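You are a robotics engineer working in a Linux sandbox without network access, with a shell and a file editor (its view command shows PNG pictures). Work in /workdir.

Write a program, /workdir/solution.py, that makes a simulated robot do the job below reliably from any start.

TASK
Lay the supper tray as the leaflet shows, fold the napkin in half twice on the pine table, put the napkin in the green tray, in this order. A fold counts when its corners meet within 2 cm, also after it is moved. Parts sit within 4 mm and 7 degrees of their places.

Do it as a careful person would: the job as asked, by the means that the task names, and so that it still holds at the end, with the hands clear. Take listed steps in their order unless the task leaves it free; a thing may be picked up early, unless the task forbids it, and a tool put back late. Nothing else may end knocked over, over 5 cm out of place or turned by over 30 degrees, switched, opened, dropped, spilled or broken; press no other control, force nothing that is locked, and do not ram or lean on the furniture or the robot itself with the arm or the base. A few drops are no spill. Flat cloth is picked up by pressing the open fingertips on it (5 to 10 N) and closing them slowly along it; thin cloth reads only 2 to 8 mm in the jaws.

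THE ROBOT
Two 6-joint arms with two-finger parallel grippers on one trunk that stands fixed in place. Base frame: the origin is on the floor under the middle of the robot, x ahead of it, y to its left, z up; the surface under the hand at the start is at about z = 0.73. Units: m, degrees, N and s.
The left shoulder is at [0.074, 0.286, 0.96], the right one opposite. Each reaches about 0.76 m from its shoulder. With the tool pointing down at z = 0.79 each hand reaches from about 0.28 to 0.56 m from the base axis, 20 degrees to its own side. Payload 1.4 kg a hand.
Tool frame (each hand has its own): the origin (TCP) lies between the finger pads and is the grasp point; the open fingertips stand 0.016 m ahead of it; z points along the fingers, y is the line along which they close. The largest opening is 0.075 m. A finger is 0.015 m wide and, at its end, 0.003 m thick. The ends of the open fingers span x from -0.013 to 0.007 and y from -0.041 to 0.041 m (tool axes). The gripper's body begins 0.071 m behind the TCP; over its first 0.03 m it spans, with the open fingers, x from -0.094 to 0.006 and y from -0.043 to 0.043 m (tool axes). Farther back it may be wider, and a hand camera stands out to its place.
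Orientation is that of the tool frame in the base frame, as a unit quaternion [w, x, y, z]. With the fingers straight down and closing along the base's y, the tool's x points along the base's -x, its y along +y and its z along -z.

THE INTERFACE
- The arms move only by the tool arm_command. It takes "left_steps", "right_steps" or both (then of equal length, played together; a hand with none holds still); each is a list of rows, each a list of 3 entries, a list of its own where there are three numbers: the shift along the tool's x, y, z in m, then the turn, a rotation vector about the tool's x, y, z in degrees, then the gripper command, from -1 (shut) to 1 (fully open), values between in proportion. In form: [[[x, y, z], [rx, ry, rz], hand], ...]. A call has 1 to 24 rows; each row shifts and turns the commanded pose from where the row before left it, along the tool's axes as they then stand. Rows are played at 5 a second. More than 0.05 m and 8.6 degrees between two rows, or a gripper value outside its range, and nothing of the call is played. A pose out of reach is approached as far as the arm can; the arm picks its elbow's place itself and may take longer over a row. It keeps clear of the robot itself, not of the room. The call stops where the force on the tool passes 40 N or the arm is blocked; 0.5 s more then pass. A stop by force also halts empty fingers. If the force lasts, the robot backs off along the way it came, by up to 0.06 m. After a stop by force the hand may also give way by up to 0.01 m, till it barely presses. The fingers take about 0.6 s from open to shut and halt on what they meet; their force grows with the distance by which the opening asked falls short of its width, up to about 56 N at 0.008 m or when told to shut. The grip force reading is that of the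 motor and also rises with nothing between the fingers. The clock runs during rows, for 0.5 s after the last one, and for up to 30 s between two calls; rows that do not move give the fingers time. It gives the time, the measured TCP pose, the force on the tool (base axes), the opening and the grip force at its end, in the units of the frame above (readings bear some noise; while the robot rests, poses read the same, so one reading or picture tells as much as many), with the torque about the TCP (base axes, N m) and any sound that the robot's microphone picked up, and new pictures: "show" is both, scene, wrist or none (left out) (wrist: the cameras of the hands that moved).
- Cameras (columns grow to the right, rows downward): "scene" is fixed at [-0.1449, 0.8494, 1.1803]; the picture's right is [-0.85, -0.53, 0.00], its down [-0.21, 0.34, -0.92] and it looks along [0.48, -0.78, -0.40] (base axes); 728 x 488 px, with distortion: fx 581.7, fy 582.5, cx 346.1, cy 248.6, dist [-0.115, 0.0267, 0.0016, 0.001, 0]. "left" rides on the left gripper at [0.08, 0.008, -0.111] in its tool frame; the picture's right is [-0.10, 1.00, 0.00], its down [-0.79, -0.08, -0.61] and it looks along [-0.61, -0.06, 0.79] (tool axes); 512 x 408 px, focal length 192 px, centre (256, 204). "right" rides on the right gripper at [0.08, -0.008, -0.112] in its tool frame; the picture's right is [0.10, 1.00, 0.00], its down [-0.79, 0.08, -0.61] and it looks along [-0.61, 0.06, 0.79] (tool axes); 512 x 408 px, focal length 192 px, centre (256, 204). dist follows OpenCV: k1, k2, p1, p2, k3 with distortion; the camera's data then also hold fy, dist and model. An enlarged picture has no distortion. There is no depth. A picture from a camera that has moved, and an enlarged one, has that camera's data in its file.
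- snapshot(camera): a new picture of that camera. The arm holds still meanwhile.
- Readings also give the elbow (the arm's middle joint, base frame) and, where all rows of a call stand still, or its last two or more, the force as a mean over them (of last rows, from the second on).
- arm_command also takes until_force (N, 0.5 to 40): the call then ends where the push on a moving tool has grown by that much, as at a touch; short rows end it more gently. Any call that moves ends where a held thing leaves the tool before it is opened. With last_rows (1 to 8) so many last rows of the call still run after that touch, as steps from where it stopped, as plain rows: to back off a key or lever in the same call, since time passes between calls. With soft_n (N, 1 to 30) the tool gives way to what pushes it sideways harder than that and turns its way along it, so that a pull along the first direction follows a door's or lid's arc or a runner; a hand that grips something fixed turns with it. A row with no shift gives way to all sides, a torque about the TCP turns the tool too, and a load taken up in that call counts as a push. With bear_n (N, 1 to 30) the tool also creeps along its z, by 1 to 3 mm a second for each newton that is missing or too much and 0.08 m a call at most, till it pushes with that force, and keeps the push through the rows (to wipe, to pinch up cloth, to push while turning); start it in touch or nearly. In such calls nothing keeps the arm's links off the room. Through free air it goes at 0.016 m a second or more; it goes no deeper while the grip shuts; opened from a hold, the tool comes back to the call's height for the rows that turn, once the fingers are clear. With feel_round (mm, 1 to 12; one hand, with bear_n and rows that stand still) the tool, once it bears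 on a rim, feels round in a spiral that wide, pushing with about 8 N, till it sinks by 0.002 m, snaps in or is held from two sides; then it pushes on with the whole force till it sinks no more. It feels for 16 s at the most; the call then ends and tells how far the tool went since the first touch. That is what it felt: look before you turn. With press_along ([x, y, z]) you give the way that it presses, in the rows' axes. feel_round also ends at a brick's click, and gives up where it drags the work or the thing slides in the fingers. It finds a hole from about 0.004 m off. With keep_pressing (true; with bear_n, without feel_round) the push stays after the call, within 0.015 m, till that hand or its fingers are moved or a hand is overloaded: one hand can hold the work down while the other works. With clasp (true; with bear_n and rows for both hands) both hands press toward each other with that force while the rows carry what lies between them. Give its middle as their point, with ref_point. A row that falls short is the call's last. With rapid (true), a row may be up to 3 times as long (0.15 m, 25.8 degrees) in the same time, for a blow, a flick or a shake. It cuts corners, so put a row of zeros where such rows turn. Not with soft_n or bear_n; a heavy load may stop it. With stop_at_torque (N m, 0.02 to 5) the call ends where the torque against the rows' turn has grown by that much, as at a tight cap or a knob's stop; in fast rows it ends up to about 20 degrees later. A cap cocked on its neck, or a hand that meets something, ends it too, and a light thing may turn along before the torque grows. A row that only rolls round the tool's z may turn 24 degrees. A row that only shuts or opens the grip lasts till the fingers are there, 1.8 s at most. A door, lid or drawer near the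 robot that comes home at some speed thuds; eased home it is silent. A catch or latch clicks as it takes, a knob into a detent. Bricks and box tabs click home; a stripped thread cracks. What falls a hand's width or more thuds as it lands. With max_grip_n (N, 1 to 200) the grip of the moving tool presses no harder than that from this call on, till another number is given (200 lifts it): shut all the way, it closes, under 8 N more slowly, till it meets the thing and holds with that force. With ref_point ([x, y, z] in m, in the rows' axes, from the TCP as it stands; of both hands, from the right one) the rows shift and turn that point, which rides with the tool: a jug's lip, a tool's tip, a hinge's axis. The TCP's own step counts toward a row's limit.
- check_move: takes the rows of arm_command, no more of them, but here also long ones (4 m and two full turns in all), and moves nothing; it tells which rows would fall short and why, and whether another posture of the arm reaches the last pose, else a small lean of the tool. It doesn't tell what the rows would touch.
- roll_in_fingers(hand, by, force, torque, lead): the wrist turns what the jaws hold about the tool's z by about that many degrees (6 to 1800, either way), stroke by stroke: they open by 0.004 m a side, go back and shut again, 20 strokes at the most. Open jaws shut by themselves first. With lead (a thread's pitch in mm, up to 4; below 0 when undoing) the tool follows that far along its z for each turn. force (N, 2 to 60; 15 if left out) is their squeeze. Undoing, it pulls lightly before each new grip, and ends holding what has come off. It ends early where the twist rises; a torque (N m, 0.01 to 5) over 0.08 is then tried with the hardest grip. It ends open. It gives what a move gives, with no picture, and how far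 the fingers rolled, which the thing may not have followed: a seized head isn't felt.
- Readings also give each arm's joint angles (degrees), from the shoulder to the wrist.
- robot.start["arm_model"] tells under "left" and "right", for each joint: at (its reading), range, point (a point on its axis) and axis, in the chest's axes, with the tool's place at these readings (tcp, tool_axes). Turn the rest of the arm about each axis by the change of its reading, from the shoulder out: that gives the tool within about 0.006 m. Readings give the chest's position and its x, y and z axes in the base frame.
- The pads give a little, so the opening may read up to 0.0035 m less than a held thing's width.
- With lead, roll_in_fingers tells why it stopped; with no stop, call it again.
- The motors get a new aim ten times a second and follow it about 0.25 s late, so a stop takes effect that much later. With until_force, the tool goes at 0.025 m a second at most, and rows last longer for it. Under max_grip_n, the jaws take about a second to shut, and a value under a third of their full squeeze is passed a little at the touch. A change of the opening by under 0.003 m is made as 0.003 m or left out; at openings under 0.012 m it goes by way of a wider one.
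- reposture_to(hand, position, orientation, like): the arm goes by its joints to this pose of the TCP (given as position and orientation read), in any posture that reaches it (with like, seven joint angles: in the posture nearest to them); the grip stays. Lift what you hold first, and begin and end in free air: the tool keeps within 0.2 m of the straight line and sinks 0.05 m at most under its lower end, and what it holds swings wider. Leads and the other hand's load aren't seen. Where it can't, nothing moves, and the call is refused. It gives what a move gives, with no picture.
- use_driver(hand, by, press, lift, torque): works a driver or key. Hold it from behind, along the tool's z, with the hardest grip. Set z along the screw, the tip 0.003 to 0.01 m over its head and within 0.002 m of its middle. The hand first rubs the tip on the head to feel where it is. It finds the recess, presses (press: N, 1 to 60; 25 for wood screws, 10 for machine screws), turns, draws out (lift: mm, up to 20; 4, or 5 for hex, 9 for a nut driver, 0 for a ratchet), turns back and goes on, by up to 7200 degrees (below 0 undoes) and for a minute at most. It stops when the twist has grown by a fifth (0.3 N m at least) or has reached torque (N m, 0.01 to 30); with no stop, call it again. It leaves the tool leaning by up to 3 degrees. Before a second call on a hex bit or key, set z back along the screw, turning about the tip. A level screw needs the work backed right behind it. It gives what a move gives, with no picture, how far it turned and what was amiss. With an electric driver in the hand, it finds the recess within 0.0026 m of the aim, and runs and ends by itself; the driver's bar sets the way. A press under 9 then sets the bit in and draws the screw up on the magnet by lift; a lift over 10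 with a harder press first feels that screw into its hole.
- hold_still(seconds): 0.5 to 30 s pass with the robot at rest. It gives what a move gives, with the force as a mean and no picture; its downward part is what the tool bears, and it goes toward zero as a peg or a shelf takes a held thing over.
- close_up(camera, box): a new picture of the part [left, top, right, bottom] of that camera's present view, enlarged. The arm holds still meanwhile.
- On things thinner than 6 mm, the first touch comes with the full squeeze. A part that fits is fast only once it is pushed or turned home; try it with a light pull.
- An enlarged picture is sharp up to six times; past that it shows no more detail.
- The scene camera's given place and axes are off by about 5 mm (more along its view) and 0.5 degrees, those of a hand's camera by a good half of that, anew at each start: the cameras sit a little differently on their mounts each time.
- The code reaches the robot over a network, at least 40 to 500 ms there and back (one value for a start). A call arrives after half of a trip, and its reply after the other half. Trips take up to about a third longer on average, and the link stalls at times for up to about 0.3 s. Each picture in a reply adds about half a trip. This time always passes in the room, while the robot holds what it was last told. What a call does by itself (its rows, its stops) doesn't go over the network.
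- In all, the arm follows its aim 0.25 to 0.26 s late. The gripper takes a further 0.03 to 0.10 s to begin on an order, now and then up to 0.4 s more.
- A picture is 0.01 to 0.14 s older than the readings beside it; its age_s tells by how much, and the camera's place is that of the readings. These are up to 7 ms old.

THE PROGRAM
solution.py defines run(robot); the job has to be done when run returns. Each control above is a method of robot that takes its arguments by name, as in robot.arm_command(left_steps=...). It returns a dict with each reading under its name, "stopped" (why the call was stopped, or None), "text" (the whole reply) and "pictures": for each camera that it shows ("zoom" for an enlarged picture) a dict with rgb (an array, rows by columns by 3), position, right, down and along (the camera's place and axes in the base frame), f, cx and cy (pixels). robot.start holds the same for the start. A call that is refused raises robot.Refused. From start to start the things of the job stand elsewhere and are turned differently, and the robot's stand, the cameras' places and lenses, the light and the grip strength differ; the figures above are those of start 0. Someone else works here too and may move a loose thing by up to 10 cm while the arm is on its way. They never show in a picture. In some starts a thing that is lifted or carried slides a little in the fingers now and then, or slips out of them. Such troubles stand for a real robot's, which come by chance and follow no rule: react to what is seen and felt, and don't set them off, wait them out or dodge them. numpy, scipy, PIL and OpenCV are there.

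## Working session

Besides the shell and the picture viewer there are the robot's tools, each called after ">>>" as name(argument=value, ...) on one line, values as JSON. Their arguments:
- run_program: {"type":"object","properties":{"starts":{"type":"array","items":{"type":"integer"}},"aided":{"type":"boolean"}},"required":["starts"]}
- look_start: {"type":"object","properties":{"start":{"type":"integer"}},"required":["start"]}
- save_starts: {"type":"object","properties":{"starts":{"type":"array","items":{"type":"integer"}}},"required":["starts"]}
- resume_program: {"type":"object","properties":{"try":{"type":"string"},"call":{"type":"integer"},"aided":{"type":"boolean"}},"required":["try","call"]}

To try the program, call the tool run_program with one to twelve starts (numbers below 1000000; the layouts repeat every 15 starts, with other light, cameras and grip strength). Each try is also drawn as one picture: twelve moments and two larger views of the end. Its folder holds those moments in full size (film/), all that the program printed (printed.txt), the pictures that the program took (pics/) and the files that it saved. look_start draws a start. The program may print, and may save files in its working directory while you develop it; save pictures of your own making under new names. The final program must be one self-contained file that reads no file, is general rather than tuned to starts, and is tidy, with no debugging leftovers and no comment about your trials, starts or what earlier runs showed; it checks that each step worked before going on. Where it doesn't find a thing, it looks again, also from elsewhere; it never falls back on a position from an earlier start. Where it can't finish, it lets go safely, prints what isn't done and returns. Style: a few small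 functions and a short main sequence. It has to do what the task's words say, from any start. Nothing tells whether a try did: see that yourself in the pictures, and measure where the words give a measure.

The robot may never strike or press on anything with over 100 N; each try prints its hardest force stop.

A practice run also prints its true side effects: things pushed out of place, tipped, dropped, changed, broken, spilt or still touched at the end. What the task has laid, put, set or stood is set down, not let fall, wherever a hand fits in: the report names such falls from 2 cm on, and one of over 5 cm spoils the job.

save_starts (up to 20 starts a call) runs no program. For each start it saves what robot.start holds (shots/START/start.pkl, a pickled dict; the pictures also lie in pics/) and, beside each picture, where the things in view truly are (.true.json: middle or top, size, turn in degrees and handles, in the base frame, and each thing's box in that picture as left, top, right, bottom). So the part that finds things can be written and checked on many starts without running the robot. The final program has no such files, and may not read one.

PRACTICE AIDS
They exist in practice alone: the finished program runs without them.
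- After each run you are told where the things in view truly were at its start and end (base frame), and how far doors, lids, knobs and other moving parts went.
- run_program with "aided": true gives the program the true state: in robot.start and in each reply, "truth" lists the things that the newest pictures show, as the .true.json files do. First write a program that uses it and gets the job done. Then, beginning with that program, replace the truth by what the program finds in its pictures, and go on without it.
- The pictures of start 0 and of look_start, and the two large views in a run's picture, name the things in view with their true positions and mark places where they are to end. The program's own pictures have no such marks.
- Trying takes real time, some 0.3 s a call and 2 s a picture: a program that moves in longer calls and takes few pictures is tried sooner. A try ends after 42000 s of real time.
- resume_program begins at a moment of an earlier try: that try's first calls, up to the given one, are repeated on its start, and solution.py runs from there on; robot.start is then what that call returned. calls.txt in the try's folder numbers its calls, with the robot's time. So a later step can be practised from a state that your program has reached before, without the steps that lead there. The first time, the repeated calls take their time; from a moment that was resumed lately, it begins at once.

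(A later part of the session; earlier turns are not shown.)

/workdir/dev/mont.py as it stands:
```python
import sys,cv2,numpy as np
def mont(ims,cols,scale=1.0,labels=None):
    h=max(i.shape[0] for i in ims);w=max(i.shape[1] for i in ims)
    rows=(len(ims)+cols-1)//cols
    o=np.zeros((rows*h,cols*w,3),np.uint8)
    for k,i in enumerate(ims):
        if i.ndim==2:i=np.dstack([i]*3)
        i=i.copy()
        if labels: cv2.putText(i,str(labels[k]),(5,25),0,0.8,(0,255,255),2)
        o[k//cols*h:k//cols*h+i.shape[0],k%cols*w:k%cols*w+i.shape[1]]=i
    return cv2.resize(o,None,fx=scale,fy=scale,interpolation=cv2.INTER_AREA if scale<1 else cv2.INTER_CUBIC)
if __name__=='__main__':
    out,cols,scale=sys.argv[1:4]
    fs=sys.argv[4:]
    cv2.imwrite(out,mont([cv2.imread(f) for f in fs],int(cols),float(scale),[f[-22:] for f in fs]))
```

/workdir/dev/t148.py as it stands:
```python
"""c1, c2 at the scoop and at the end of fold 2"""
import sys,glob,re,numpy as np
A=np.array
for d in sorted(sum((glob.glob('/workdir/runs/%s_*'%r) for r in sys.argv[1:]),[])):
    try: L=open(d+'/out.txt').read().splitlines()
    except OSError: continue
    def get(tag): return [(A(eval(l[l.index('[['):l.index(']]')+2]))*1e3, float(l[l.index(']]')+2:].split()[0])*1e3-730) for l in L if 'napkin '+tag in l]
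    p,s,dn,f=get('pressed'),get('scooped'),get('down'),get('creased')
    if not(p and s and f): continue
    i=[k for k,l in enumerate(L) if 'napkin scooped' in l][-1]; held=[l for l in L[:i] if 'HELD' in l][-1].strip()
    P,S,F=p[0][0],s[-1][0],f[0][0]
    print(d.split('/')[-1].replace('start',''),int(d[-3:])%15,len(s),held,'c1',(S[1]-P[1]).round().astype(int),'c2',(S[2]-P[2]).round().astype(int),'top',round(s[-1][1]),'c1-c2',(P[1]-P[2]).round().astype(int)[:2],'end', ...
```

>>> run_program(starts=[427,422,442,457,437,436,439,440,434,432,433,435], aided=true)

```text
start 427: the program ran to its end; ended at 411 s after 313 calls; force stops 0; side effects: none; picture: runs/105_start427/film.png
truly, at the start (base frame, m): rice bowl middle [0.62, -0.2, 0.757], turned -170.0 degrees; relish dish middle [0.544, -0.357, 0.743], turned 109.0 degrees; tea cup middle [0.695, -0.385, 0.759], turned 22.0 degrees; long chopstick middle [0.29, 0.008, 0.747], turned 87.0 degrees; long chopstick middle [0.328, 0.005, 0.747], turned 87.0 degrees; napkin middle [0.507, 0.036, 0.731], its own corners [[0.673, -0.132, 0.731], [0.672, 0.191, 0.731], [0.351, 0.195, 0.735], [0.35, -0.124, 0.731]], 100% lying open; pine table top [0.648, -0.01, 0.73], turned 90.0 degrees; basket top [0.482, 0.301, 0.735], turned -89.0 degrees; chopstick stand middle [0.309, 0.006, 0.736], turned -93.0 degrees; supper tray middle [0.383, -0.285, 0.742], turned -90.0 degrees; green tray middle [0.482, 0.301, 0.745], turned -89.0 degrees
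truly, at the end (base frame, m): rice bowl middle [0.406, -0.207, 0.762], turned -168.0 degrees; relish dish middle [0.412, -0.302, 0.748], turned 110.0 degrees; tea cup middle [0.413, -0.377, 0.764], turned 5.0 degrees; long chopstick middle [0.323, -0.287, 0.753], turned 89.0 degrees; long chopstick middle [0.332, -0.286, 0.753], turned 90.0 degrees; napkin middle [0.478, 0.312, 0.738], its own corners [[0.558, 0.23, 0.736], [0.554, 0.231, 0.738], [0.553, 0.244, 0.739], [0.552, 0.238, 0.736]], 27% lying open; pine table top [0.648, -0.01, 0.73], turned 90.0 degrees; basket top [0.482, 0.301, 0.735], turned -89.0 degrees; supper tray middle [0.383, -0.285, 0.742], turned -90.0 degrees; chopstick stand middle [0.309, 0.007, 0.736], turned -93.0 degrees; green tray middle [0.482, 0.301, 0.745], turned -89.0 degrees

start 422: the program ran to its end; ended at 416 s after 337 calls; force stops 0; side effects: none; picture: runs/105_start422/film.png
truly, at the start (base frame, m): rice bowl middle [0.527, -0.211, 0.757], turned 98.0 degrees; relish dish middle [0.48, -0.416, 0.743], turned 88.0 degrees; tea cup middle [0.563, -0.382, 0.759], turned 96.0 degrees; long chopstick middle [0.27, -0.046, 0.747], turned 100.0 degrees; long chopstick middle [0.308, -0.04, 0.747], turned 100.0 degrees; napkin middle [0.457, 0.002, 0.736], its own corners [[0.628, -0.159, 0.731], [0.611, 0.164, 0.732], [0.297, 0.149, 0.75], [0.314, -0.163, 0.755]], 98% lying open; pine table top [0.598, -0.06, 0.73], turned 90.0 degrees; basket top [0.368, 0.228, 0.735], turned -87.0 degrees; chopstick stand middle [0.289, -0.043, 0.736], turned -80.0 degrees; supper tray middle [0.333, -0.335, 0.742], turned -90.0 degrees; green tray middle [0.368, 0.228, 0.745], turned -87.0 degrees
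truly, at the end (base frame, m): rice bowl middle [0.356, -0.257, 0.762], turned 97.0 degrees; relish dish middle [0.364, -0.351, 0.748], turned 89.0 degrees; tea cup middle [0.363, -0.428, 0.764], turned 96.0 degrees; long chopstick middle [0.273, -0.336, 0.753], turned 89.0 degrees; long chopstick middle [0.284, -0.335, 0.753], turned 90.0 degrees; napkin middle [0.363, 0.227, 0.738], its own corners [[0.448, 0.164, 0.736], [0.452, 0.139, 0.736], [0.421, 0.138, 0.738], [0.444, 0.182, 0.736]], 29% lying open; pine table top [0.598, -0.06, 0.73], turned 90.0 degrees; basket top [0.368, 0.228, 0.735], turned -87.0 degrees; supper tray middle [0.333, -0.335, 0.742], turned -90.0 degrees; green tray middle [0.368, 0.228, 0.745], turned -87.0 degrees; chopstick stand middle [0.289, -0.043, 0.736], turned -80.0 degrees

start 442: the program ran to its end; ended at 505 s after 367 calls; force stops 0; side effects: none; picture: runs/105_start442/film.png
truly, at the start (base frame, m): rice bowl middle [0.62, -0.2, 0.757], turned -170.0 degrees; relish dish middle [0.544, -0.357, 0.743], turned 109.0 degrees; tea cup middle [0.695, -0.385, 0.759], turned 22.0 degrees; long chopstick middle [0.29, 0.008, 0.747], turned 87.0 degrees; long chopstick middle [0.328, 0.005, 0.747], turned 87.0 degrees; napkin middle [0.507, 0.036, 0.731], its own corners [[0.673, -0.132, 0.731], [0.672, 0.191, 0.731], [0.351, 0.195, 0.735], [0.35, -0.124, 0.731]], 100% lying open; pine table top [0.648, -0.01, 0.73], turned 90.0 degrees; basket top [0.482, 0.301, 0.735], turned -89.0 degrees; chopstick stand middle [0.309, 0.006, 0.736], turned -93.0 degrees; supper tray middle [0.383, -0.285, 0.742], turned -90.0 degrees; green tray middle [0.482, 0.301, 0.745], turned -89.0 degrees
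truly, at the end (base frame, m): rice bowl middle [0.405, -0.208, 0.762], turned -171.0 degrees; relish dish middle [0.412, -0.302, 0.748], turned 110.0 degrees; tea cup middle [0.415, -0.379, 0.764], turned 7.0 degrees; long chopstick middle [0.321, -0.285, 0.753], turned 90.0 degrees; long chopstick middle [0.331, -0.286, 0.753], turned 90.0 degrees; napkin middle [0.474, 0.315, 0.74], its own corners [[0.557, 0.249, 0.736], [0.552, 0.231, 0.736], [0.553, 0.247, 0.738], [0.552, 0.248, 0.736]], 27% lying open; pine table top [0.648, -0.01, 0.73], turned 90.0 degrees; basket top [0.482, 0.301, 0.735], turned -89.0 degrees; chopstick stand middle [0.309, 0.006, 0.736], turned -93.0 degrees; supper tray middle [0.383, -0.285, 0.742], turned -90.0 degrees; green tray middle [0.482, 0.301, 0.745], turned -89.0 degrees

start 457: the program ran to its end; ended at 498 s after 325 calls; force stops 0; side effects: none; picture: runs/105_start457/film.png
truly, at the start (base frame, m): rice bowl middle [0.62, -0.2, 0.757], turned -170.0 degrees; relish dish middle [0.544, -0.357, 0.743], turned 109.0 degrees; tea cup middle [0.695, -0.385, 0.759], turned 22.0 degrees; long chopstick middle [0.29, 0.008, 0.747], turned 87.0 degrees; long chopstick middle [0.328, 0.005, 0.747], turned 87.0 degrees; napkin middle [0.507, 0.036, 0.731], its own corners [[0.673, -0.132, 0.731], [0.672, 0.191, 0.731], [0.351, 0.195, 0.735], [0.35, -0.124, 0.731]], 100% lying open; pine table top [0.648, -0.01, 0.73], turned 90.0 degrees; basket top [0.482, 0.301, 0.735], turned -89.0 degrees; supper tray middle [0.383, -0.285, 0.742], turned -90.0 degrees; chopstick stand middle [0.309, 0.006, 0.736], turned -93.0 degrees; green tray middle [0.482, 0.301, 0.745], turned -89.0 degrees
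truly, at the end (base frame, m): rice bowl middle [0.404, -0.208, 0.762], turned -167.0 degrees; relish dish middle [0.412, -0.302, 0.748], turned 63.0 degrees; tea cup middle [0.412, -0.377, 0.764], turned 7.0 degrees; long chopstick middle [0.326, -0.286, 0.752], turned 89.0 degrees; long chopstick middle [0.332, -0.287, 0.753], turned 89.0 degrees; napkin middle [0.481, 0.303, 0.738], its own corners [[0.563, 0.223, 0.736], [0.559, 0.224, 0.737], [0.558, 0.237, 0.739], [0.558, 0.234, 0.736]], 27% lying open; pine table top [0.648, -0.01, 0.73], turned 90.0 degrees; basket top [0.482, 0.301, 0.735], turned -89.0 degrees; supper tray middle [0.383, -0.285, 0.742], turned -90.0 degrees; chopstick stand middle [0.309, 0.006, 0.736], turned -93.0 degrees; green tray middle [0.482, 0.301, 0.745], turned -89.0 degrees

start 437: the program ran to its end; ended at 427 s after 322 calls; force stops 0; side effects: none; picture: runs/105_start437/film.png
truly, at the start (base frame, m): rice bowl middle [0.527, -0.211, 0.757], turned 98.0 degrees; relish dish middle [0.48, -0.416, 0.743], turned 88.0 degrees; tea cup middle [0.563, -0.382, 0.759], turned 96.0 degrees; long chopstick middle [0.27, -0.046, 0.747], turned 100.0 degrees; long chopstick middle [0.308, -0.04, 0.747], turned 100.0 degrees; napkin middle [0.457, 0.002, 0.736], its own corners [[0.628, -0.159, 0.731], [0.611, 0.164, 0.732], [0.297, 0.149, 0.75], [0.314, -0.163, 0.755]], 98% lying open; pine table top [0.598, -0.06, 0.73], turned 90.0 degrees; basket top [0.368, 0.228, 0.735], turned -87.0 degrees; chopstick stand middle [0.289, -0.043, 0.736], turned -80.0 degrees; green tray middle [0.368, 0.228, 0.745], turned -87.0 degrees; supper tray middle [0.333, -0.335, 0.742], turned -90.0 degrees
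truly, at the end (base frame, m): rice bowl middle [0.355, -0.258, 0.762], turned 99.0 degrees; relish dish middle [0.364, -0.355, 0.748], turned 44.0 degrees; tea cup middle [0.363, -0.431, 0.764], turned 95.0 degrees; long chopstick middle [0.271, -0.334, 0.753], turned 90.0 degrees; long chopstick middle [0.281, -0.335, 0.753], turned 90.0 degrees; napkin middle [0.365, 0.233, 0.738], its own corners [[0.455, 0.163, 0.737], [0.45, 0.163, 0.738], [0.45, 0.174, 0.738], [0.451, 0.171, 0.736]], 27% lying open; pine table top [0.598, -0.06, 0.73], turned 90.0 degrees; basket top [0.368, 0.228, 0.735], turned -87.0 degrees; chopstick stand middle [0.289, -0.043, 0.736], turned -80.0 degrees; green tray middle [0.368, 0.228, 0.745], turned -87.0 degrees; supper tray middle [0.333, -0.335, 0.742], turned -90.0 degrees

start 436: the program ran to its end; ended at 411 s after 322 calls; force stops 0; side effects: none; picture: runs/105_start436/film.png
truly, at the start (base frame, m): rice bowl middle [0.477, -0.196, 0.757], turned 130.0 degrees; relish dish middle [0.606, -0.365, 0.743], turned -120.0 degrees; tea cup middle [0.466, -0.363, 0.759], turned 29.0 degrees; long chopstick middle [0.221, 0.05, 0.747], turned 74.0 degrees; long chopstick middle [0.257, 0.04, 0.747], turned 74.0 degrees; napkin middle [0.42, 0.042, 0.734], its own corners [[0.575, -0.134, 0.731], [0.593, 0.187, 0.731], [0.283, 0.211, 0.759], [0.253, -0.107, 0.731]], 100% lying open; pine table top [0.548, -0.01, 0.73], turned 90.0 degrees; basket top [0.294, 0.297, 0.735], turned -102.0 degrees; chopstick stand middle [0.239, 0.045, 0.736], turned -106.0 degrees; green tray middle [0.294, 0.297, 0.745], turned -102.0 degrees; supper tray middle [0.283, -0.285, 0.742], turned -90.0 degrees
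truly, at the end (base frame, m): rice bowl middle [0.306, -0.207, 0.762], turned 130.0 degrees; relish dish middle [0.312, -0.303, 0.748], turned -165.0 degrees; tea cup middle [0.315, -0.379, 0.764], turned 29.0 degrees; long chopstick middle [0.223, -0.284, 0.753], turned 89.0 degrees; long chopstick middle [0.232, -0.285, 0.753], turned 90.0 degrees; napkin middle [0.293, 0.298, 0.738], its own corners [[0.359, 0.207, 0.737], [0.361, 0.212, 0.737], [0.358, 0.219, 0.74], [0.359, 0.216, 0.736]], 27% lying open; pine table top [0.548, -0.01, 0.73], turned 90.0 degrees; basket top [0.294, 0.297, 0.735], turned -102.0 degrees; chopstick stand middle [0.239, 0.045, 0.736], turned -106.0 degrees; green tray middle [0.294, 0.297, 0.745], turned -102.0 degrees; supper tray middle [0.283, -0.285, 0.742], turned -90.0 degrees

start 439: the program ran to its end; ended at 578 s after 400 calls; force stops 0; side effects: none; picture: runs/105_start439/film.png
truly, at the start (base frame, m): rice bowl middle [0.593, -0.245, 0.757], turned -170.0 degrees; relish dish middle [0.555, -0.375, 0.743], turned 107.0 degrees; tea cup middle [0.656, -0.368, 0.759], turned 129.0 degrees; long chopstick middle [0.318, -0.061, 0.747], turned 112.0 degrees; long chopstick middle [0.354, -0.047, 0.747], turned 112.0 degrees; napkin middle [0.572, -0.002, 0.731], its own corners [[0.726, -0.18, 0.731], [0.748, 0.142, 0.731], [0.426, 0.169, 0.735], [0.405, -0.153, 0.731]], 100% lying open; pine table top [0.648, -0.06, 0.73], turned 90.0 degrees; basket top [0.424, 0.273, 0.735], turned -80.0 degrees; supper tray middle [0.383, -0.335, 0.742], turned -90.0 degrees; chopstick stand middle [0.336, -0.054, 0.736], turned -68.0 degrees; green tray middle [0.424, 0.273, 0.745], turned -80.0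 degrees
truly, at the end (base frame, m): rice bowl middle [0.406, -0.257, 0.762], turned -168.0 degrees; relish dish middle [0.415, -0.354, 0.748], turned 107.0 degrees; tea cup middle [0.411, -0.429, 0.764], turned 129.0 degrees; long chopstick middle [0.322, -0.335, 0.753], turned 90.0 degrees; long chopstick middle [0.331, -0.336, 0.753], turned 90.0 degrees; napkin middle [0.423, 0.262, 0.739], its own corners [[0.514, 0.198, 0.736], [0.515, 0.199, 0.737], [0.514, 0.216, 0.739], [0.507, 0.205, 0.736]], 27% lying open; pine table top [0.648, -0.06, 0.73], turned 90.0 degrees; basket top [0.428, 0.262, 0.735], turned -79.0 degrees; chopstick stand middle [0.336, -0.054, 0.736], turned -68.0 degrees; supper tray middle [0.383, -0.335, 0.742], turned -90.0 degrees; green tray middle [0.428, 0.262, 0.745], turned -79.0 degrees

start 440: the program ran to its end; ended at 408 s after 309 calls; force stops 0; side effects: none; picture: runs/105_start440/film.png
truly, at the start (base frame, m): rice bowl middle [0.552, -0.182, 0.757], turned -3.0 degrees; relish dish middle [0.693, -0.255, 0.743], turned -23.0 degrees; tea cup middle [0.69, -0.398, 0.759], turned 164.0 degrees; long chopstick middle [0.317, 0.026, 0.747], turned 75.0 degrees; long chopstick middle [0.354, 0.016, 0.747], turned 75.0 degrees; napkin middle [0.565, 0.021, 0.73], its own corners [[0.735, -0.143, 0.731], [0.727, 0.179, 0.731], [0.404, 0.178, 0.731], [0.412, -0.144, 0.731]], 100% lying open; pine table top [0.648, -0.01, 0.73], turned 90.0 degrees; basket top [0.406, 0.296, 0.735], turned -75.0 degrees; chopstick stand middle [0.335, 0.021, 0.736], turned -105.0 degrees; supper tray middle [0.383, -0.285, 0.742], turned -90.0 degrees; green tray middle [0.406, 0.296, 0.745], turned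 -75.0 degrees
truly, at the end (base frame, m): rice bowl middle [0.406, -0.208, 0.762], turned -2.0 degrees; relish dish middle [0.413, -0.303, 0.748], turned 37.0 degrees; tea cup middle [0.411, -0.379, 0.764], turned 149.0 degrees; long chopstick middle [0.32, -0.285, 0.753], turned 90.0 degrees; long chopstick middle [0.33, -0.286, 0.753], turned 90.0 degrees; napkin middle [0.399, 0.296, 0.738], its own corners [[0.494, 0.23, 0.736], [0.49, 0.232, 0.737], [0.484, 0.241, 0.739], [0.488, 0.239, 0.736]], 27% lying open; pine table top [0.648, -0.01, 0.73], turned 90.0 degrees; basket top [0.406, 0.296, 0.735], turned -75.0 degrees; chopstick stand middle [0.335, 0.021, 0.736], turned -105.0 degrees; green tray middle [0.406, 0.296, 0.745], turned -75.0 degrees; supper tray middle [0.383, -0.285, 0.742], turned -90.0 degrees

start 434: the program ran to its end; ended at 463 s after 309 calls; force stops 0; side effects: none; picture: runs/105_start434/film.png
truly, at the start (base frame, m): rice bowl middle [0.632, -0.486, 0.757], turned 58.0 degrees; relish dish middle [0.623, -0.267, 0.743], turned 57.0 degrees; tea cup middle [0.487, -0.494, 0.759], turned -146.0 degrees; long chopstick middle [0.266, -0.039, 0.747], turned 115.0 degrees; long chopstick middle [0.301, -0.023, 0.747], turned 115.0 degrees; napkin middle [0.518, -0.054, 0.731], its own corners [[0.684, -0.222, 0.731], [0.684, 0.1, 0.731], [0.365, 0.099, 0.753], [0.362, -0.216, 0.731]], 100% lying open; pine table top [0.598, -0.11, 0.73], turned 90.0 degrees; basket top [0.373, 0.207, 0.735], turned -82.0 degrees; chopstick stand middle [0.284, -0.031, 0.736], turned -65.0 degrees; supper tray middle [0.333, -0.385, 0.742], turned -90.0 degrees; green tray middle [0.373, 0.207, 0.745], turned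 -82.0 degrees
truly, at the end (base frame, m): rice bowl middle [0.356, -0.308, 0.762], turned 60.0 degrees; relish dish middle [0.363, -0.402, 0.748], turned -18.0 degrees; tea cup middle [0.364, -0.479, 0.764], turned -131.0 degrees; long chopstick middle [0.274, -0.387, 0.753], turned 88.0 degrees; long chopstick middle [0.283, -0.385, 0.753], turned 89.0 degrees; napkin middle [0.371, 0.211, 0.738], its own corners [[0.459, 0.141, 0.737], [0.461, 0.145, 0.737], [0.458, 0.154, 0.739], [0.45, 0.145, 0.736]], 27% lying open; pine table top [0.598, -0.11, 0.73], turned 90.0 degrees; basket top [0.373, 0.207, 0.735], turned -82.0 degrees; chopstick stand middle [0.284, -0.031, 0.736], turned -65.0 degrees; supper tray middle [0.333, -0.385, 0.742], turned -90.0 degrees; green tray middle [0.373, 0.207, 0.745], turned -82.0 degrees

start 432: the program ran to its end; ended at 398 s after 335 calls; force stops 0; side effects: none; picture: runs/105_start432/film.png
truly, at the start (base frame, m): rice bowl middle [0.494, -0.279, 0.757], turned 98.0 degrees; relish dish middle [0.625, -0.34, 0.743], turned -23.0 degrees; tea cup middle [0.429, -0.463, 0.759], turned -127.0 degrees; long chopstick middle [0.204, -0.093, 0.747], turned 101.0 degrees; long chopstick middle [0.241, -0.086, 0.747], turned 101.0 degrees; napkin middle [0.46, -0.045, 0.733], its own corners [[0.608, -0.227, 0.731], [0.638, 0.094, 0.731], [0.33, 0.125, 0.761], [0.288, -0.188, 0.731]], 100% lying open; pine table top [0.548, -0.11, 0.73], turned 90.0 degrees; basket top [0.413, 0.203, 0.735], turned -70.0 degrees; chopstick stand middle [0.222, -0.09, 0.736], turned -79.0 degrees; supper tray middle [0.283, -0.385, 0.742], turned -90.0 degrees; green tray middle [0.413, 0.203, 0.745],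 turned -70.0 degrees
truly, at the end (base frame, m): rice bowl middle [0.305, -0.306, 0.762], turned 98.0 degrees; relish dish middle [0.312, -0.404, 0.748], turned -68.0 degrees; tea cup middle [0.313, -0.478, 0.764], turned -128.0 degrees; long chopstick middle [0.219, -0.385, 0.753], turned 90.0 degrees; long chopstick middle [0.231, -0.385, 0.753], turned 90.0 degrees; napkin middle [0.405, 0.202, 0.738], its own corners [[0.508, 0.155, 0.736], [0.507, 0.158, 0.737], [0.499, 0.167, 0.739], [0.501, 0.163, 0.736]], 28% lying open; pine table top [0.548, -0.11, 0.73], turned 90.0 degrees; basket top [0.413, 0.203, 0.735], turned -70.0 degrees; supper tray middle [0.283, -0.385, 0.742], turned -90.0 degrees; chopstick stand middle [0.222, -0.09, 0.736], turned -79.0 degrees; green tray middle [0.413, 0.203, 0.745], turned -70.0 degrees

start 433: the program ran to its end; ended at 560 s after 431 calls; force stops 0; side effects: none; picture: runs/105_start433/film.png
truly, at the start (base frame, m): rice bowl middle [0.527, -0.175, 0.757], turned 95.0 degrees; relish dish middle [0.569, -0.304, 0.743], turned 71.0 degrees; tea cup middle [0.519, -0.417, 0.759], turned -30.0 degrees; long chopstick middle [0.225, 0.083, 0.747], turned 114.0 degrees; long chopstick middle [0.26, 0.098, 0.747], turned 114.0 degrees; napkin middle [0.453, 0.034, 0.731], its own corners [[0.646, -0.102, 0.731], [0.589, 0.216, 0.731], [0.271, 0.164, 0.731], [0.328, -0.147, 0.741]], 100% lying open; pine table top [0.548, -0.01, 0.73], turned 90.0 degrees; basket top [0.353, 0.321, 0.735], turned -91.0 degrees; supper tray middle [0.283, -0.285, 0.742], turned -90.0 degrees; chopstick stand middle [0.242, 0.091, 0.736], turned -66.0 degrees; green tray middle [0.353, 0.321, 0.745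], turned -91.0 degrees
truly, at the end (base frame, m): rice bowl middle [0.306, -0.207, 0.762], turned 97.0 degrees; relish dish middle [0.312, -0.302, 0.748], turned 88.0 degrees; tea cup middle [0.312, -0.377, 0.764], turned -31.0 degrees; long chopstick middle [0.224, -0.286, 0.753], turned 90.0 degrees; long chopstick middle [0.232, -0.285, 0.753], turned 90.0 degrees; napkin middle [0.35, 0.316, 0.739], its own corners [[0.426, 0.244, 0.737], [0.37, 0.27, 0.737], [0.435, 0.252, 0.736], [0.424, 0.247, 0.736]], 27% lying open; pine table top [0.548, -0.01, 0.73], turned 90.0 degrees; basket top [0.353, 0.321, 0.735], turned -91.0 degrees; chopstick stand middle [0.242, 0.091, 0.736], turned -66.0 degrees; supper tray middle [0.283, -0.285, 0.742], turned -90.0 degrees; green tray middle [0.353, 0.321, 0.745], turned -91.0 degrees

start 435: the program ran to its end; ended at 372 s after 297 calls; force stops 0; side effects: none; picture: runs/105_start435/film.png
truly, at the start (base frame, m): rice bowl middle [0.555, -0.229, 0.757], turned 175.0 degrees; relish dish middle [0.62, -0.396, 0.743], turned 120.0 degrees; tea cup middle [0.498, -0.352, 0.759], turned 41.0 degrees; long chopstick middle [0.271, 0.068, 0.747], turned 75.0 degrees; long chopstick middle [0.308, 0.058, 0.747], turned 75.0 degrees; napkin middle [0.53, 0.02, 0.73], its own corners [[0.693, -0.151, 0.731], [0.698, 0.172, 0.731], [0.376, 0.184, 0.731], [0.37, -0.138, 0.731]], 100% lying open; pine table top [0.598, -0.01, 0.73], turned 90.0 degrees; basket top [0.486, 0.309, 0.735], turned -77.0 degrees; chopstick stand middle [0.29, 0.063, 0.736], turned -105.0 degrees; supper tray middle [0.333, -0.285, 0.742], turned -90.0 degrees; green tray middle [0.486, 0.309, 0.745], turned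 -77.0 degrees
truly, at the end (base frame, m): rice bowl middle [0.356, -0.206, 0.762], turned 176.0 degrees; relish dish middle [0.362, -0.301, 0.748], turned -167.0 degrees; tea cup middle [0.364, -0.38, 0.764], turned 42.0 degrees; long chopstick middle [0.282, -0.284, 0.753], turned 90.0 degrees; long chopstick middle [0.271, -0.285, 0.753], turned 90.0 degrees; napkin middle [0.479, 0.313, 0.739], its own corners [[0.574, 0.256, 0.737], [0.575, 0.259, 0.737], [0.573, 0.27, 0.738], [0.57, 0.263, 0.736]], 27% lying open; pine table top [0.598, -0.01, 0.73], turned 90.0 degrees; basket top [0.486, 0.309, 0.735], turned -77.0 degrees; chopstick stand middle [0.29, 0.063, 0.736], turned -105.0 degrees; supper tray middle [0.333, -0.285, 0.742], turned -90.0 degrees; green tray middle [0.486, 0.309, 0.745], turned -77.0 degrees
```

```bash
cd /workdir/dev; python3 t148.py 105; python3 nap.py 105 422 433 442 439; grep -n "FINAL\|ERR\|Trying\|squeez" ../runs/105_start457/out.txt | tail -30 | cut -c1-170
```

```text
105_422 2 2 HELD [2.4] [7.9] c1 [-21   6  11] c2 [-13 -34  18] top 33 c1-c2 [35 -9] end [  6 -32] [-28 -46]
105_427 7 1 HELD [2.8] [4.5] c1 [-16  10  -1] c2 [-20   7  -1] top 22 c1-c2 [ 4 -4] end [-4 -2] [-8  6]
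105_432 12 1 HELD [2.7] [7.6] c1 [-18 -15  40] c2 [-25   4   0] top 42 c1-c2 [ 1 -7] end [2 1] [-2 14]
105_433 13 2 HELD [3.0] [7.3] c1 [-22 -23  45] c2 [-20  13   0] top 48 c1-c2 [ 1 -7] end [-50  26] [9 2]
105_434 14 1 HELD [2.7] [8.9] c1 [-22   9   1] c2 [-18   3  -1] top 30 c1-c2 [ 4 -6] end [5 1] [ 2 12]
105_435 0 1 HELD [2.5] [7.5] c1 [-15  11   0] c2 [-15   6  -1] top 21 c1-c2 [ 0 -6] end [ 4 -1] [ 4 12]
105_436 1 1 HELD [9.2] [6.1] c1 [-6  3 13] c2 [-20   3  -1] top 30 c1-c2 [ 3 -7] end [3 4] [-2 12]
105_437 2 1 HELD [2.6] [7.2] c1 [-18   6  -1] c2 [-16   5   0] top 22 c1-c2 [ 0 -2] end [-3 -3] [-3  9]
105_439 4 1 HELD [2.7] [7.9] c1 [-15   6  -2] c2 [-11   5  -1] top 21 c1-c2 [1 0] end [ 4 -1] [ 1 13]
105_440 5 1 HELD [6.4] [4.7] c1 [-16   6  -1] c2 [-19   2  -1] top 26 c1-c2 [ 5 -6] end [-2 -2] [-8  8]
105_442 7 2 HELD [2.6] [11.7] c1 [-28  19   6] c2 [-29  12  -1] top 32 c1-c2 [ 1 -6] end [  4 -15] [3 1]
105_457 7 1 HELD [2.3] [7.2] c1 [-24   5   0] c2 [-19   4  -1] top 29 c1-c2 [ 7 -5] end [-3 -2] [-5  9]
== 422 layout 2
  #217 gathered sides 285.0 283.0 top 0.747
      HELD [1.9, 1.7] [11.9, 12.4]
  #220 pinched  sides 263.0 284.0 top 0.759
  #225 FOLD1    c2-c1 [-47  12   1] c3-c0 [-4 21  0] top 0.757
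      NOTE ends [-137.    8.]
  #243 pressed  c0 [ 608 -287  731] c1[-48 321   0] c2[-83 330   1] c3[-5 19  0] max 340 top 0.743
      NOTE end -17 11
      HELD [1.9] [7.4]
  #254 scooped  c2-c1 [-43 -19   9] c3-c0 [-6 17  0] top 0.754
      NOTE end -6 -9
      HELD [2.4] [7.9]
  #266 scooped  c2-c1 [-27 -31   8] c3-c0 [-6 17  0] top 0.763
      NOTE end -2 17
  #270 down     c0 [ 608 -275  731] c1[-42  79  24] c2[-59  41  33] c3[-6 17  0] max 92 top 0.78
      NOTE ends [-27. 151.]
  #273 wings    c0 [ 608 -274  731] c1[ -8 -31   0] c2[-52 -25  13] c3[-6 16  0] max 62 top 0.782
      NOTE ends [-39. 153.]
  #279 wings    c0 [ 615 -273  731] c1[  8 -33   0] c2[-28 -53   2] c3[-9 15  0] max 70 top 0.754
  #287 FOLD2    c0 [ 615 -273  731] c1[  8 -33   0] c2[-28 -53   3] c3[-9 15  0] max 70 top 0.754
      NOTE ends [-166.    9.]
  #300 creased  c0 [ 614 -272  731] c1[  6 -32   0] c2[-28 -46   2] c3[-9 15  0] max 63 top 0.746
      NOTE ends [-152.   22.]
      HELD 1.2
  #309 held     c0 [ 615 -281  731] c1[  5 -31   0] c2[-29 -45   2] c3[-9 15  0] max 63 top 0.754
      NOTE ends [-160.   13.]
      HELD 1.9
  #318 held     c0 [ 615 -301  731] c1[  4 -31   0] c2[-30 -43   2] c3[-8 16  0] max 63 top 0.753
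  #330 carried  c0 [448 164 736] c1[  4 -25   0] c2[-27 -26   2] c3[-4 18  0] max 49 top 0.77
      NOTE inside 1.0 7558
  #337 TRAY     c0 [448 164 736] c1[  4 -25   0] c2[-27 -26   2] c3[-4 18  0] max 49 top 0.758
== 433 layout 13
  #269 gathered sides 291.0 289.0 top 0.746
      HELD [1.8, 1.8] [9.8, 12.0]
  #272 pinched  sides 285.0 279.0 top 0.747
  #277 FOLD1    c2-c1 [-2  7 -1] c3-c0 [1 8 0] top 0.744
      NOTE ends [-142.    2.]
  #295 pressed  c0 [ 538 -299  731] c1[  8 322   2] c2[  7 329   1] c3[1 8 0] max 329 top 0.744
      NOTE end -1 -1
      HELD [10.5] [9.5]
  #309 scooped  c2-c1 [  1  10 -12] c3-c0 [0 7 0] top 0.757
      NOTE end -3 5
      HELD [3.0] [7.3]
  #322 scooped  c2-c1 [  1  43 -46] c3-c0 [0 5 0] top 0.778
      NOTE end 1 17
  #326 down     c0 [ 539 -282  731] c1[-57  27   2] c2[-24  86   7] c3[-1  7  0] max 89 top 0.771
      NOTE ends [ -9. 160.]
  #329 wings    c0 [ 539 -282  732] c1[-51  21   1] c2[-3  9 21] c3[-1  7 -1] max 55 top 0.761
  #337 FOLD2    c0 [ 538 -282  731] c1[-52  24   2] c2[7 0 0] c3[-1  6  0] max 63 top 0.76
      NOTE ends [-161.    2.]
  #350 creased  c0 [ 540 -276  731] c1[-50  26   1] c2[9 2 0] c3[-1  6  0] max 63 top 0.753
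      NOTE ends [-157.   16.]
      HELD 0.0
  #359 held     c0 [ 541 -284  731] c1[-51  25   1] c2[9 3 0] c3[-1  6  0] max 63 top 0.753
      NOTE ends [-167.    5.]
      HELD 0.0
  #368 held     c0 [ 541 -306  731] c1[-51  25   1] c2[9 3 0] c3[-1  7  0] max 63 top 0.753
      NOTE ends [-191.  -18.]
      HELD 0.0
  #377 held     c0 [ 537 -334  731] c1[-50  25   1] c2[10  3  0] c3[-1  6  0] max 63 top 0.753
      Trying again: the fingers do not get hold of the fold
  #381 FOLD2    c0 [ 537 -334  731] c1[-51  25   1] c2[11  9  2] c3[-1  6  0] max 64 top 0.753
      NOTE ends [-160.    1.]
  #394 creased  c0 [ 537 -333  731] c1[-51  25   2] c2[11  9  1] c3[-1  7  0] max 64 top 0.752
      NOTE ends [-167.   10.]
      HELD 1.8
  #403 held     c0 [ 538 -338  731] c1[-52  23   2] c2[11  9  1] c3[-1  6  0] max 64 top 0.753
      NOTE ends [-174.   -1.]
      HELD 1.8
  #412 held     c0 [ 536 -360  731] c1[-52  24   2] c2[10 10  1] c3[-1  7  0] max 63 top 0.759
  #424 carried  c0 [426 244 737] c1[-56  26   0] c2[ 9  9 -1] c3[-2  3 -1] max 67 top 0.768
      NOTE inside 1.0 7072
  #431 TRAY     c0 [426 244 737] c1[-56  26   0] c2[ 9  8 -1] c3[-2  3 -1] max 67 top 0.758
== 439 layout 4
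  #303 gathered sides 289.0 286.0 top 0.747
      HELD [1.8, 1.8] [8.3, 7.5]
  #306 pinched  sides 285.0 276.0 top 0.749
  #311 FOLD1    c2-c1 [-1  2  0] c3-c0 [-6  6 -1] top 0.746
      NOTE ends [-146.    0.]
  #329 pressed  c0 [ 661 -297  732] c1[-57 316   1] c2[-58 316   0] c3[-6  7 -1] max 321 top 0.743
      NOTE end -1 2
      HELD [2.7] [7.9]
  #339 scooped  c2-c1 [ 3 -1  0] c3-c0 [-5  4 -1] top 0.751
      NOTE end 4 10
  #343 down     c0 [ 660 -289  731] c1[-33  75  29] c2[-32  75  21] c3[-6  6  0] max 86 top 0.77
      NOTE ends [-15. 157.]
  #346 wings    c0 [ 660 -289  731] c1[ 5 -8  4] c2[3 7 9] c3[-6  6  0] max 18 top 0.752
  #354 FOLD2    c0 [ 660 -290  731] c1[ 5 -7  1] c2[3 8 3] c3[-7  7  0] max 18 top 0.751
      NOTE ends [-160.    2.]
  #367 creased  c0 [ 660 -288  731] c1[ 4 -1  1] c2[ 1 13  3] c3[-6  7  0] max 14 top 0.752
  #372 drawn    c0 [ 647 -240  731] c1[3 0 1] c2[ 1 17  3] c3[-7  7  0] max 17 top 0.752
      NOTE ends [-163.    7.]
      HELD 2.0
  #381 held     c0 [ 647 -245  731] c1[ 3 -1  1] c2[ 2 16  3] c3[-6  6  0] max 17 top 0.753
  #393 carried  c0 [513 198 736] c1[2 2 1] c2[ 0 18  3] c3[-6  7  0] max 18 top 0.768
      NOTE inside 1.0 6738
  #400 TRAY     c0 [514 198 736] c1[1 1 1] c2[ 0 18  3] c3[-7  7  0] max 18 top 0.757
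== 442 layout 7
  #244 gathered sides 291.0 290.0 top 0.746
      HELD [1.8, 1.8] [8.0, 8.5]
  #247 pinched  sides 285.0 282.0 top 0.747
  #252 FOLD1    c2-c1 [-1  6 -1] c3-c0 [-2  7 -1] top 0.745
      NOTE ends [-142.    3.]
  #270 pressed  c0 [ 671 -295  732] c1[-57 318   1] c2[-58 324   0] c3[-2  7 -1] max 329 top 0.744
      NOTE end -4 -1
      HELD [10.4] [11.6]
  #284 scooped  c2-c1 [ 5  4 -7] c3-c0 [-5 -2  0] top 0.757
      NOTE end 1 7
      HELD [2.6] [11.7]
  #297 scooped  c2-c1 [-2 -1 -8] c3-c0 [-4  1 -1] top 0.762
      NOTE end 3 29
  #301 down     c0 [ 668 -265  732] c1[-34  74  17] c2[-34  74   8] c3[-5  3 -1] max 83 top 0.774
      NOTE ends [-22. 149.]
  #304 wings    c0 [ 668 -265  732] c1[  4 -14  -1] c2[ 2  4 13] c3[-5  3 -1] max 22 top 0.752
  #312 FOLD2    c0 [ 668 -265  732] c1[  4 -14  -1] c2[3 2 2] c3[-5  2 -1] max 18 top 0.752
      NOTE ends [-164.    3.]
  #325 creased  c0 [ 668 -262  732] c1[  4 -15  -1] c2[3 1 2] c3[-5  3 -1] max 20 top 0.75
  #330 drawn    c0 [ 660 -208  732] c1[  4 -15  -1] c2[3 1 2] c3[-5  2 -1] max 19 top 0.75
      NOTE ends [-163.   11.]
      HELD 1.8
  #339 held     c0 [ 662 -217  732] c1[  4 -16  -1] c2[3 0 2] c3[-5  2 -1] max 20 top 0.756
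      NOTE ends [-174.   -8.]
      HELD 2.2
  #348 held     c0 [ 661 -229  732] c1[  4 -15  -1] c2[2 1 2] c3[-5  2 -1] max 19 top 0.764
  #360 carried  c0 [557 249 736] c1[ -5 -18   0] c2[-4 -2  2] c3[-5 -1  0] max 18 top 0.776
      NOTE inside 0.998 7131
  #367 TRAY     c0 [557 249 736] c1[ -5 -18   0] c2[-4 -2  2] c3[-5 -1  0] max 18 top 0.762
81:   ERR rice bowl est-true [-0.4  0.2  0.3] true-place [214.5   7.   -5.2] tilt 0.4 0 yaw -0.4 -170.0
90:   ERR rice bowl est-true [ 0.   0.4 -0.1] true-place [-4.5 -0.  26.8] tilt 1.9 2 yaw -0.1 -167.0
99:   ERR rice bowl est-true [-0.1 -0.  -0.1] true-place [-1.5  2.  14.8] tilt 0.1 1 yaw 0.3 -167.0
109:   ERR rice bowl est-true [-4.1  2.   9.9] true-place [ 2.5 -0.   4.8] tilt 0.1 1 yaw 0.3 -167.0
126:Trying the relish dish again: the relish dish is no longer there
152:   ERR relish dish est-true [-0.3 -2.1  0.4] true-place [187.  -74.   -5.2] tilt 0.0 0 yaw -0.4 108.0
161:   ERR relish dish est-true [-0.4  0.7  0.6] true-place [ 1.  -0.  27.8] tilt 0.4 1 yaw 0.1 63.0
170:   ERR relish dish est-true [ 0.8 -1.4  0.3] true-place [-1.   1.  13.8] tilt 0.5 0 yaw -0.1 63.0
180:   ERR relish dish est-true [ 0.8 -1.4 14.3] true-place [-1.   1.  -0.2] tilt 0.5 0 yaw -0.1 63.0
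206:   ERR tea cup est-true [ 1.3 -2.7  0.1] true-place [282.   -6.   -4.7] tilt 0.1 0 yaw -0.4 22.0
217:   ERR tea cup est-true [ 2.8 -3.2 -2.5] true-place [-4.   3.  24.3] tilt 0.8 0 yaw 0.6 7.0
228:   ERR tea cup est-true [ 3.4 -3.  -2.4] true-place [-3.   2.  18.3] tilt 0.2 1 yaw -0.1 6.0
238:   ERR tea cup est-true [ 1.4 -3.  11.6] true-place [-1.   2.   4.3] tilt 0.2 1 yaw -0.1 7.0
305:   ERR first chopstick est-true [-1.4  0.7  0.8] true-place [-32. 293.  -6.] tilt 0.2 0 yaw -3.2 87.0
315:   ERR first chopstick est-true [ 0.6  0.2 -0.7] true-place [-1.  2. 28.] tilt 1.1 0 yaw 0.2 90.0
325:   ERR first chopstick est-true [ 0.2  0.4 -0.2] true-place [ 2. -1. 17.] tilt 0.5 1 yaw 0.2 90.0
335:   ERR first chopstick est-true [ 2.2  0.4 15.8] true-place [ 0. -1.  1.] tilt 0.5 2 yaw 0.2 90.0
372:   ERR second chopstick est-true [-1.6  2.   0.6] true-place [ -5. 290.  -6.] tilt 0.1 0 yaw -3.1 87.0
382:   ERR second chopstick est-true [ 0.6  0.4 -0.1] true-place [ 0.  0. 26.] tilt 0.8 0 yaw 0.3 91.0
392:   ERR second chopstick est-true [ 1.  -0.2  0.5] true-place [ 0. -1. 15.] tilt 0.9 1 yaw -0.0 90.0
402:   ERR second chopstick est-true [ 1.   0.8 14.5] true-place [ 0. -2.  1.] tilt 0.9 1 yaw -0.0 90.0
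427:   NOTE squeeze 8.5 0.8
455:FINAL   ERR rice bowl est-true [-0.1 -0.9  1.3] true-place [-1.5 -1.  -0.2] tilt 0.6 0 yaw -0.0 -167.0
456:FINAL   ERR relish dish est-true [-0.5 -0.3  1.8] true-place [-1.   1.  -0.2] tilt 0.4 0 yaw -0.0 63.0
457:FINAL   ERR tea cup est-true [ 0.1 -0.4  0.3] true-place [-1.   2.   0.3] tilt 0.7 0 yaw 0.0 7.0
458:FINAL   ERR first chopstick est-true [-1.4  0.1  0.1] true-place [ 4. -1. -1.] tilt 0.3 90 yaw -1.2 89.0
459:FINAL   ERR second chopstick est-true [ 0.4 -0.  -0.8] true-place [-1. -2.  0.] tilt 0.3 0 yaw -0.3 89.0
```

```bash
cd /workdir/dev && cat show2.py | head -30; sed -n '/napkin pressed/,/napkin down/p' ../runs/105_start433/out.txt | cut -c1-150; sed -n '/napkin pressed/,/napkin down/p' ../runs/105_start442/out.txt | cut -c1-150
```

```text
import sys,pickle,cv2
from mont import mont
# show2.py cols scale run:i,j,a-b[cam] ...
ims=[];lab=[]
for a in sys.argv[3:]:
    run,idx=a.split(':'); log=pickle.load(open('/workdir/runs/'+run.replace('_','_start')+'/log.pkl','rb'))
    for t in idx.split(','):
        cam=t[-1] if t[-1].isalpha() else ''; t=t.rstrip('lrs'); lo,hi=(t.split('-')*2)[:2]
        for i in range(int(lo),min(int(hi)+1,len(log))):
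            for c,p in (log[i][2].get('pictures') or {}).items():
                c=log[i][1].get('camera',c)
                if cam and c[0]!=cam: continue
                im=p['rgb']; im=(cv2.imdecode(im,1) if im.ndim==1 else im)[...,::-1]
                f=min(512/im.shape[1],408/im.shape[0])
                if f<1: im=cv2.resize(im,None,fx=f,fy=f,interpolation=cv2.INTER_AREA)
                ims.append(im);lab.append(f'{run.split("_")[1]}:{i}{c[0]}')
cv2.imwrite('/workdir/dev/m1.jpg',mont(ims,int(sys.argv[1]),float(sys.argv[2]),lab))
  napkin pressed [[0.538, -0.299, 0.731], [0.546, 0.023, 0.733], [0.545, 0.03, 0.732], [0.539, -0.291, 0.731]] 0.744 0.53
   reaching right 0 1
#296 t=341.6 {'show': 'wrist'}  r7 [0.464 0.018 0.799] F[-0.2, -0.1, 0.1] o=52.0 g=0
   NOTE end -1 -1
#297 t=342.9 {'max_grip_n': 200}  r2 [0.462 0.018 0.771] F[2.4, 1.4, -0.3] o=52.0 g=0
   NOTE above [-1.  2.  2.]
#298 t=344.8   r6 [0.462 0.016 0.75 ] F[-3.7, -2.5, 8.7] o=52.0 g=0
   drift press [-1.1  0.4  2.3][0.1 0.5 0.3]
#299 close_up {'camera': 'right', 'box': [126, 70, 386, 278]}
#300 t=347.2   r7 [0.463 0.011 0.75 ] F[1.2, 1.1, 5.3] o=20.8 g=0
   drift ease [0.3 2.9 0.3][ 0.7 -0.2  0. ]
#301 t=348.8   r4 [0.462 0.008 0.752] F[0.2, 0.2, 0.0] o=20.8 g=0
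#302 close_up {'camera': 'right', 'box': [126, 70, 386, 278]}
#303 t=350.0   r1 [0.461 0.009 0.754] F[0.1, 0.3, -1.9] o=20.8 g=0
   steer [-0.3  0.1 -0.9]
#304 t=351.8   r3 [0.46  0.008 0.757] F[2.8, 1.9, -1.3] o=10.5 g=53
   HELD [10.5] [9.5]
#305 t=353.4   r2 [0.461 0.007 0.757] F[-0.4, 0.1, 0.4] o=18.2 g=0
#306 t=354.3   r1 [0.468 0.009 0.762] F[-4.1, -2.6, 0.3] o=18.2 g=0
   steer [1.7 2.  5.1]
#307 t=360.8   r3 [0.469 0.009 0.762] F[-0.2, -1.6, 0.9] o=1.5 g=56
   NOTE unjam 1.5
#308 close_up {'camera': 'right', 'box': [126, 70, 386, 278]}
#309 snapshot {'camera': 'right'}
  napkin scooped [[0.539, -0.291, 0.731], [0.537, 0.027, 0.746], [0.538, 0.037, 0.734], [0.539, -0.284, 0.731]] 0.757 0.52
#310 t=362.8   r2 [0.468 0.008 0.761] F[-2.1, -2.2, 0.4] o=21.7 g=0
#311 t=364.5   r5 [0.467 0.006 0.803] F[0.3, -0.2, -0.4] o=21.5 g=0
#312 t=366.2 {'show': 'wrist'}  r5 [0.466 0.015 0.802] F[1.1, 0.2, 1.1] o=51.5 g=0
   NOTE end -3 5
#313 t=367.5 {'max_grip_n': 200}  r2 [0.465 0.019 0.777] F[-1.8, -0.9, 0.1] o=51.5 g=0
   NOTE above [ 2. -1.  5.]
#314 t=369.4   r6 [0.463 0.019 0.75 ] F[-2.0, -3.0, 6.4] o=51.5 g=0
   drift press [ 0.2 -1.5  0.5][-0.1  0.1  0.1]
#315 close_up {'camera': 'right', 'box': [126, 70, 386, 278]}
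#316 t=372.4   r7 [0.465 0.012 0.75 ] F[0.8, 1.2, 6.0] o=22.0 g=0
   drift ease [ 0.7  1.6 -0. ][ 0.3 -0.1  0. ]
#317 t=373.9   r4 [0.463 0.011 0.753] F[2.3, 3.3, -1.2] o=22.0 g=0
#318 close_up {'camera': 'right', 'box': [126, 70, 386, 278]}
#319 t=375.1   r1 [0.462 0.01  0.753] F[0.5, 0.3, -0.4] o=22.0 g=0
   steer [-0.4 -1.2 -1.8]
#320 t=386.2   r3 [0.463 0.009 0.755] F[0.5, 0.0, -0.2] o=3.0 g=26
   HELD [3.0] [7.3]
#321 close_up {'camera': 'right', 'box': [126, 70, 386, 278]}
#322 snapshot {'camera': 'right'}
  napkin scooped [[0.538, -0.28, 0.731], [0.524, 0.0, 0.778], [0.525, 0.043, 0.732], [0.538, -0.275, 0.731]] 0.778 0.49
#323 snapshot {'camera': 'right'}
   reaching right 0 1
   reaching right 0 1
   reaching right 0 1
   reaching right 0 1
   reaching right 0 1
#324 t=392.8   r24 [ 0.459 -0.208  0.792] F[0.0, 1.2, 0.6] o=3.0 g=26
#325 t=393.7 {'show': 'wrist'}  r1 [ 0.459 -0.208  0.792] F[0.7, -0.6, -0.2] o=3.0 g=26
   NOTE end 1 17
   reaching right 0 1
   reaching right 0 1
#326 t=395.6   r5 [ 0.462 -0.236  0.768] F[-0.1, 0.4, 0.7] o=3.0 g=26
  napkin down [[0.539, -0.282, 0.731], [0.482, -0.255, 0.733], [0.515, -0.196, 0.738], [0.538, -0.275, 0.731]] 0.771 0.26
  napkin pressed [[0.671, -0.295, 0.732], [0.614, 0.023, 0.733], [0.613, 0.029, 0.732], [0.669, -0.288, 0.731]] 0.744 0.54
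   reaching right 1 1
#271 t=351.2 {'show': 'wrist'}  r6 [ 0.538 -0.     0.799] F[-0.6, -1.2, 0.2] o=52.0 g=0
   fit r green tray 22 22 22 0.06 arm [-1.  -0.  -1.2] [-0.2  0.1  0.1] at [0.4764 0.3016 0.73  ] [-0.   0.   1.1]
   NOTE end -4 -1
#272 t=352.6 {'max_grip_n': 200}  r2 [ 0.535 -0.001  0.768] F[-0.7, -0.8, 0.5] o=52.0 g=0
   NOTE above [ 1. -3. -2.]
#273 t=354.5   r6 [0.537 0.002 0.751] F[-0.1, -1.3, 7.3] o=51.8 g=0
   drift press [ 2.9 -0.4  2.5][ 0.3  0.1 -0.1]
#274 close_up {'camera': 'right', 'box': [126, 70, 386, 278]}
#275 t=357.0   r7 [ 0.538 -0.002  0.751] F[0.2, 1.6, 5.6] o=21.0 g=1
   drift ease [0.7 2.9 0.1][ 0.7 -0.   0.1]
#276 t=358.5   r4 [ 0.538 -0.004  0.754] F[0.2, -0.4, -0.2] o=21.0 g=0
#277 close_up {'camera': 'right', 'box': [126, 70, 386, 278]}
#278 t=359.8   r1 [ 0.54  -0.004  0.757] F[1.1, 0.7, 0.4] o=21.0 g=0
   steer [ 1.3 -0.3  1.4]
#279 t=366.6   r3 [ 0.54  -0.005  0.76 ] F[-0.4, -0.7, -0.1] o=10.4 g=49
   HELD [10.4] [11.6]
#280 t=368.0   r2 [ 0.54  -0.005  0.76 ] F[-0.2, 0.1, 0.2] o=18.4 g=0
#281 t=368.9   r1 [ 0.547 -0.002  0.764] F[-1.7, -1.8, 1.7] o=18.4 g=0
   steer [1.3 1.4 3.8]
#282 t=375.8   r3 [ 0.548 -0.002  0.763] F[-0.8, 0.5, 0.1] o=1.8 g=46
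   NOTE unjam 1.8
#283 close_up {'camera': 'right', 'box': [126, 70, 386, 278]}
#284 snapshot {'camera': 'right'}
  napkin scooped [[0.671, -0.276, 0.731], [0.604, 0.03, 0.741], [0.609, 0.034, 0.734], [0.666, -0.278, 0.731]] 0.757 0.52
#285 t=377.6   r2 [ 0.547 -0.003  0.763] F[0.7, 0.3, 0.8] o=22.1 g=0
#286 t=379.2   r4 [ 0.543 -0.006  0.804] F[1.6, 1.6, 0.8] o=22.1 g=0
#287 t=380.9 {'show': 'wrist'}  r5 [ 0.535 -0.001  0.807] F[0.6, 0.7, -0.2] o=52.0 g=0
   fit r green tray 24 24 24 0.0 arm [-0.4 -0.  -0.4] [-0.1  0.   0.1] at [0.4762 0.3016 0.73  ] [-0.   0.   1.1]
   NOTE end 1 7
#288 t=382.3 {'max_grip_n': 200}  r2 [0.532 0.005 0.773] F[-4.8, -3.6, -0.1] o=52.0 g=0
   NOTE above [ 0. -4.  1.]
#289 t=384.3   r6 [0.534 0.008 0.751] F[1.0, 0.1, 7.3] o=51.8 g=0
   drift press [ 1.7 -1.2  1.2][-0.   0.1  0. ]
#290 close_up {'camera': 'right', 'box': [126, 70, 386, 278]}
#291 t=386.9   r7 [ 0.536 -0.001  0.752] F[3.3, 3.8, 8.4] o=22.9 g=0
   drift ease [0.6 1.4 0.1][ 0.3 -0.2  0. ]
#292 t=389.1   r4 [ 0.537 -0.004  0.754] F[4.9, 3.1, -1.0] o=19.8 g=0
#293 close_up {'camera': 'right', 'box': [126, 70, 386, 278]}
#294 t=390.9   r1 [ 0.536 -0.004  0.754] F[0.8, 0.1, -1.0] o=22.7 g=0
   steer [-0.9 -0.3 -2.7]
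#295 t=392.8   r3 [ 0.54  -0.003  0.761] F[0.9, -0.5, -0.3] o=2.6 g=51
   HELD [2.6] [11.7]
#296 close_up {'camera': 'right', 'box': [126, 70, 386, 278]}
#297 snapshot {'camera': 'right'}
  napkin scooped [[0.667, -0.263, 0.732], [0.586, 0.042, 0.739], [0.584, 0.041, 0.731], [0.663, -0.262, 0.731]] 0.762 0.47
#298 snapshot {'camera': 'right'}
   reaching right 0 1
   reaching right 0 1
   reaching right 0 1
   reaching right 0 1
   reaching right 0 1
#299 t=399.5   r24 [ 0.576 -0.222  0.787] F[0.2, -0.2, -0.1] o=2.6 g=52
#300 t=400.4 {'show': 'wrist'}  r1 [ 0.576 -0.221  0.787] F[-1.2, 0.6, -1.2] o=2.6 g=51
   NOTE end 3 29
   reaching right 0 1
   reaching right 0 1
#301 t=402.2   r4 [ 0.587 -0.237  0.77 ] F[-1.0, -0.8, 0.0] o=2.6 g=51
  napkin down [[0.668, -0.265, 0.732], [0.634, -0.191, 0.749], [0.634, -0.191, 0.74], [0.663, -0.262, 0.731]] 0.774 0.25
```

```bash
cd /workdir/dev && python3 show2.py 5 0.62 105_433:296,299,302,308,309,312,315,318,321,322 105_442:271,274,277,283,284,287,290,293,296,297 105_435:0r 2>&1 | tail -1; grep -n "close_up.*126" ../runs/105_start435/out.txt | head -3;  grep -n "close_up.*126" ../runs/105_start432/out.txt | head -3
```

```text
382:#191 close_up {'camera': 'right', 'box': [126, 70, 386, 278]}
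529:#235 close_up {'camera': 'right', 'box': [126, 70, 386, 278]}
533:#238 close_up {'camera': 'right', 'box': [126, 70, 386, 278]}
444:#227 close_up {'camera': 'right', 'box': [126, 70, 386, 278]}
453:#233 close_up {'camera': 'right', 'box': [256, 126, 351, 212]}
593:#272 close_up {'camera': 'right', 'box': [126, 70, 386, 278]}
```

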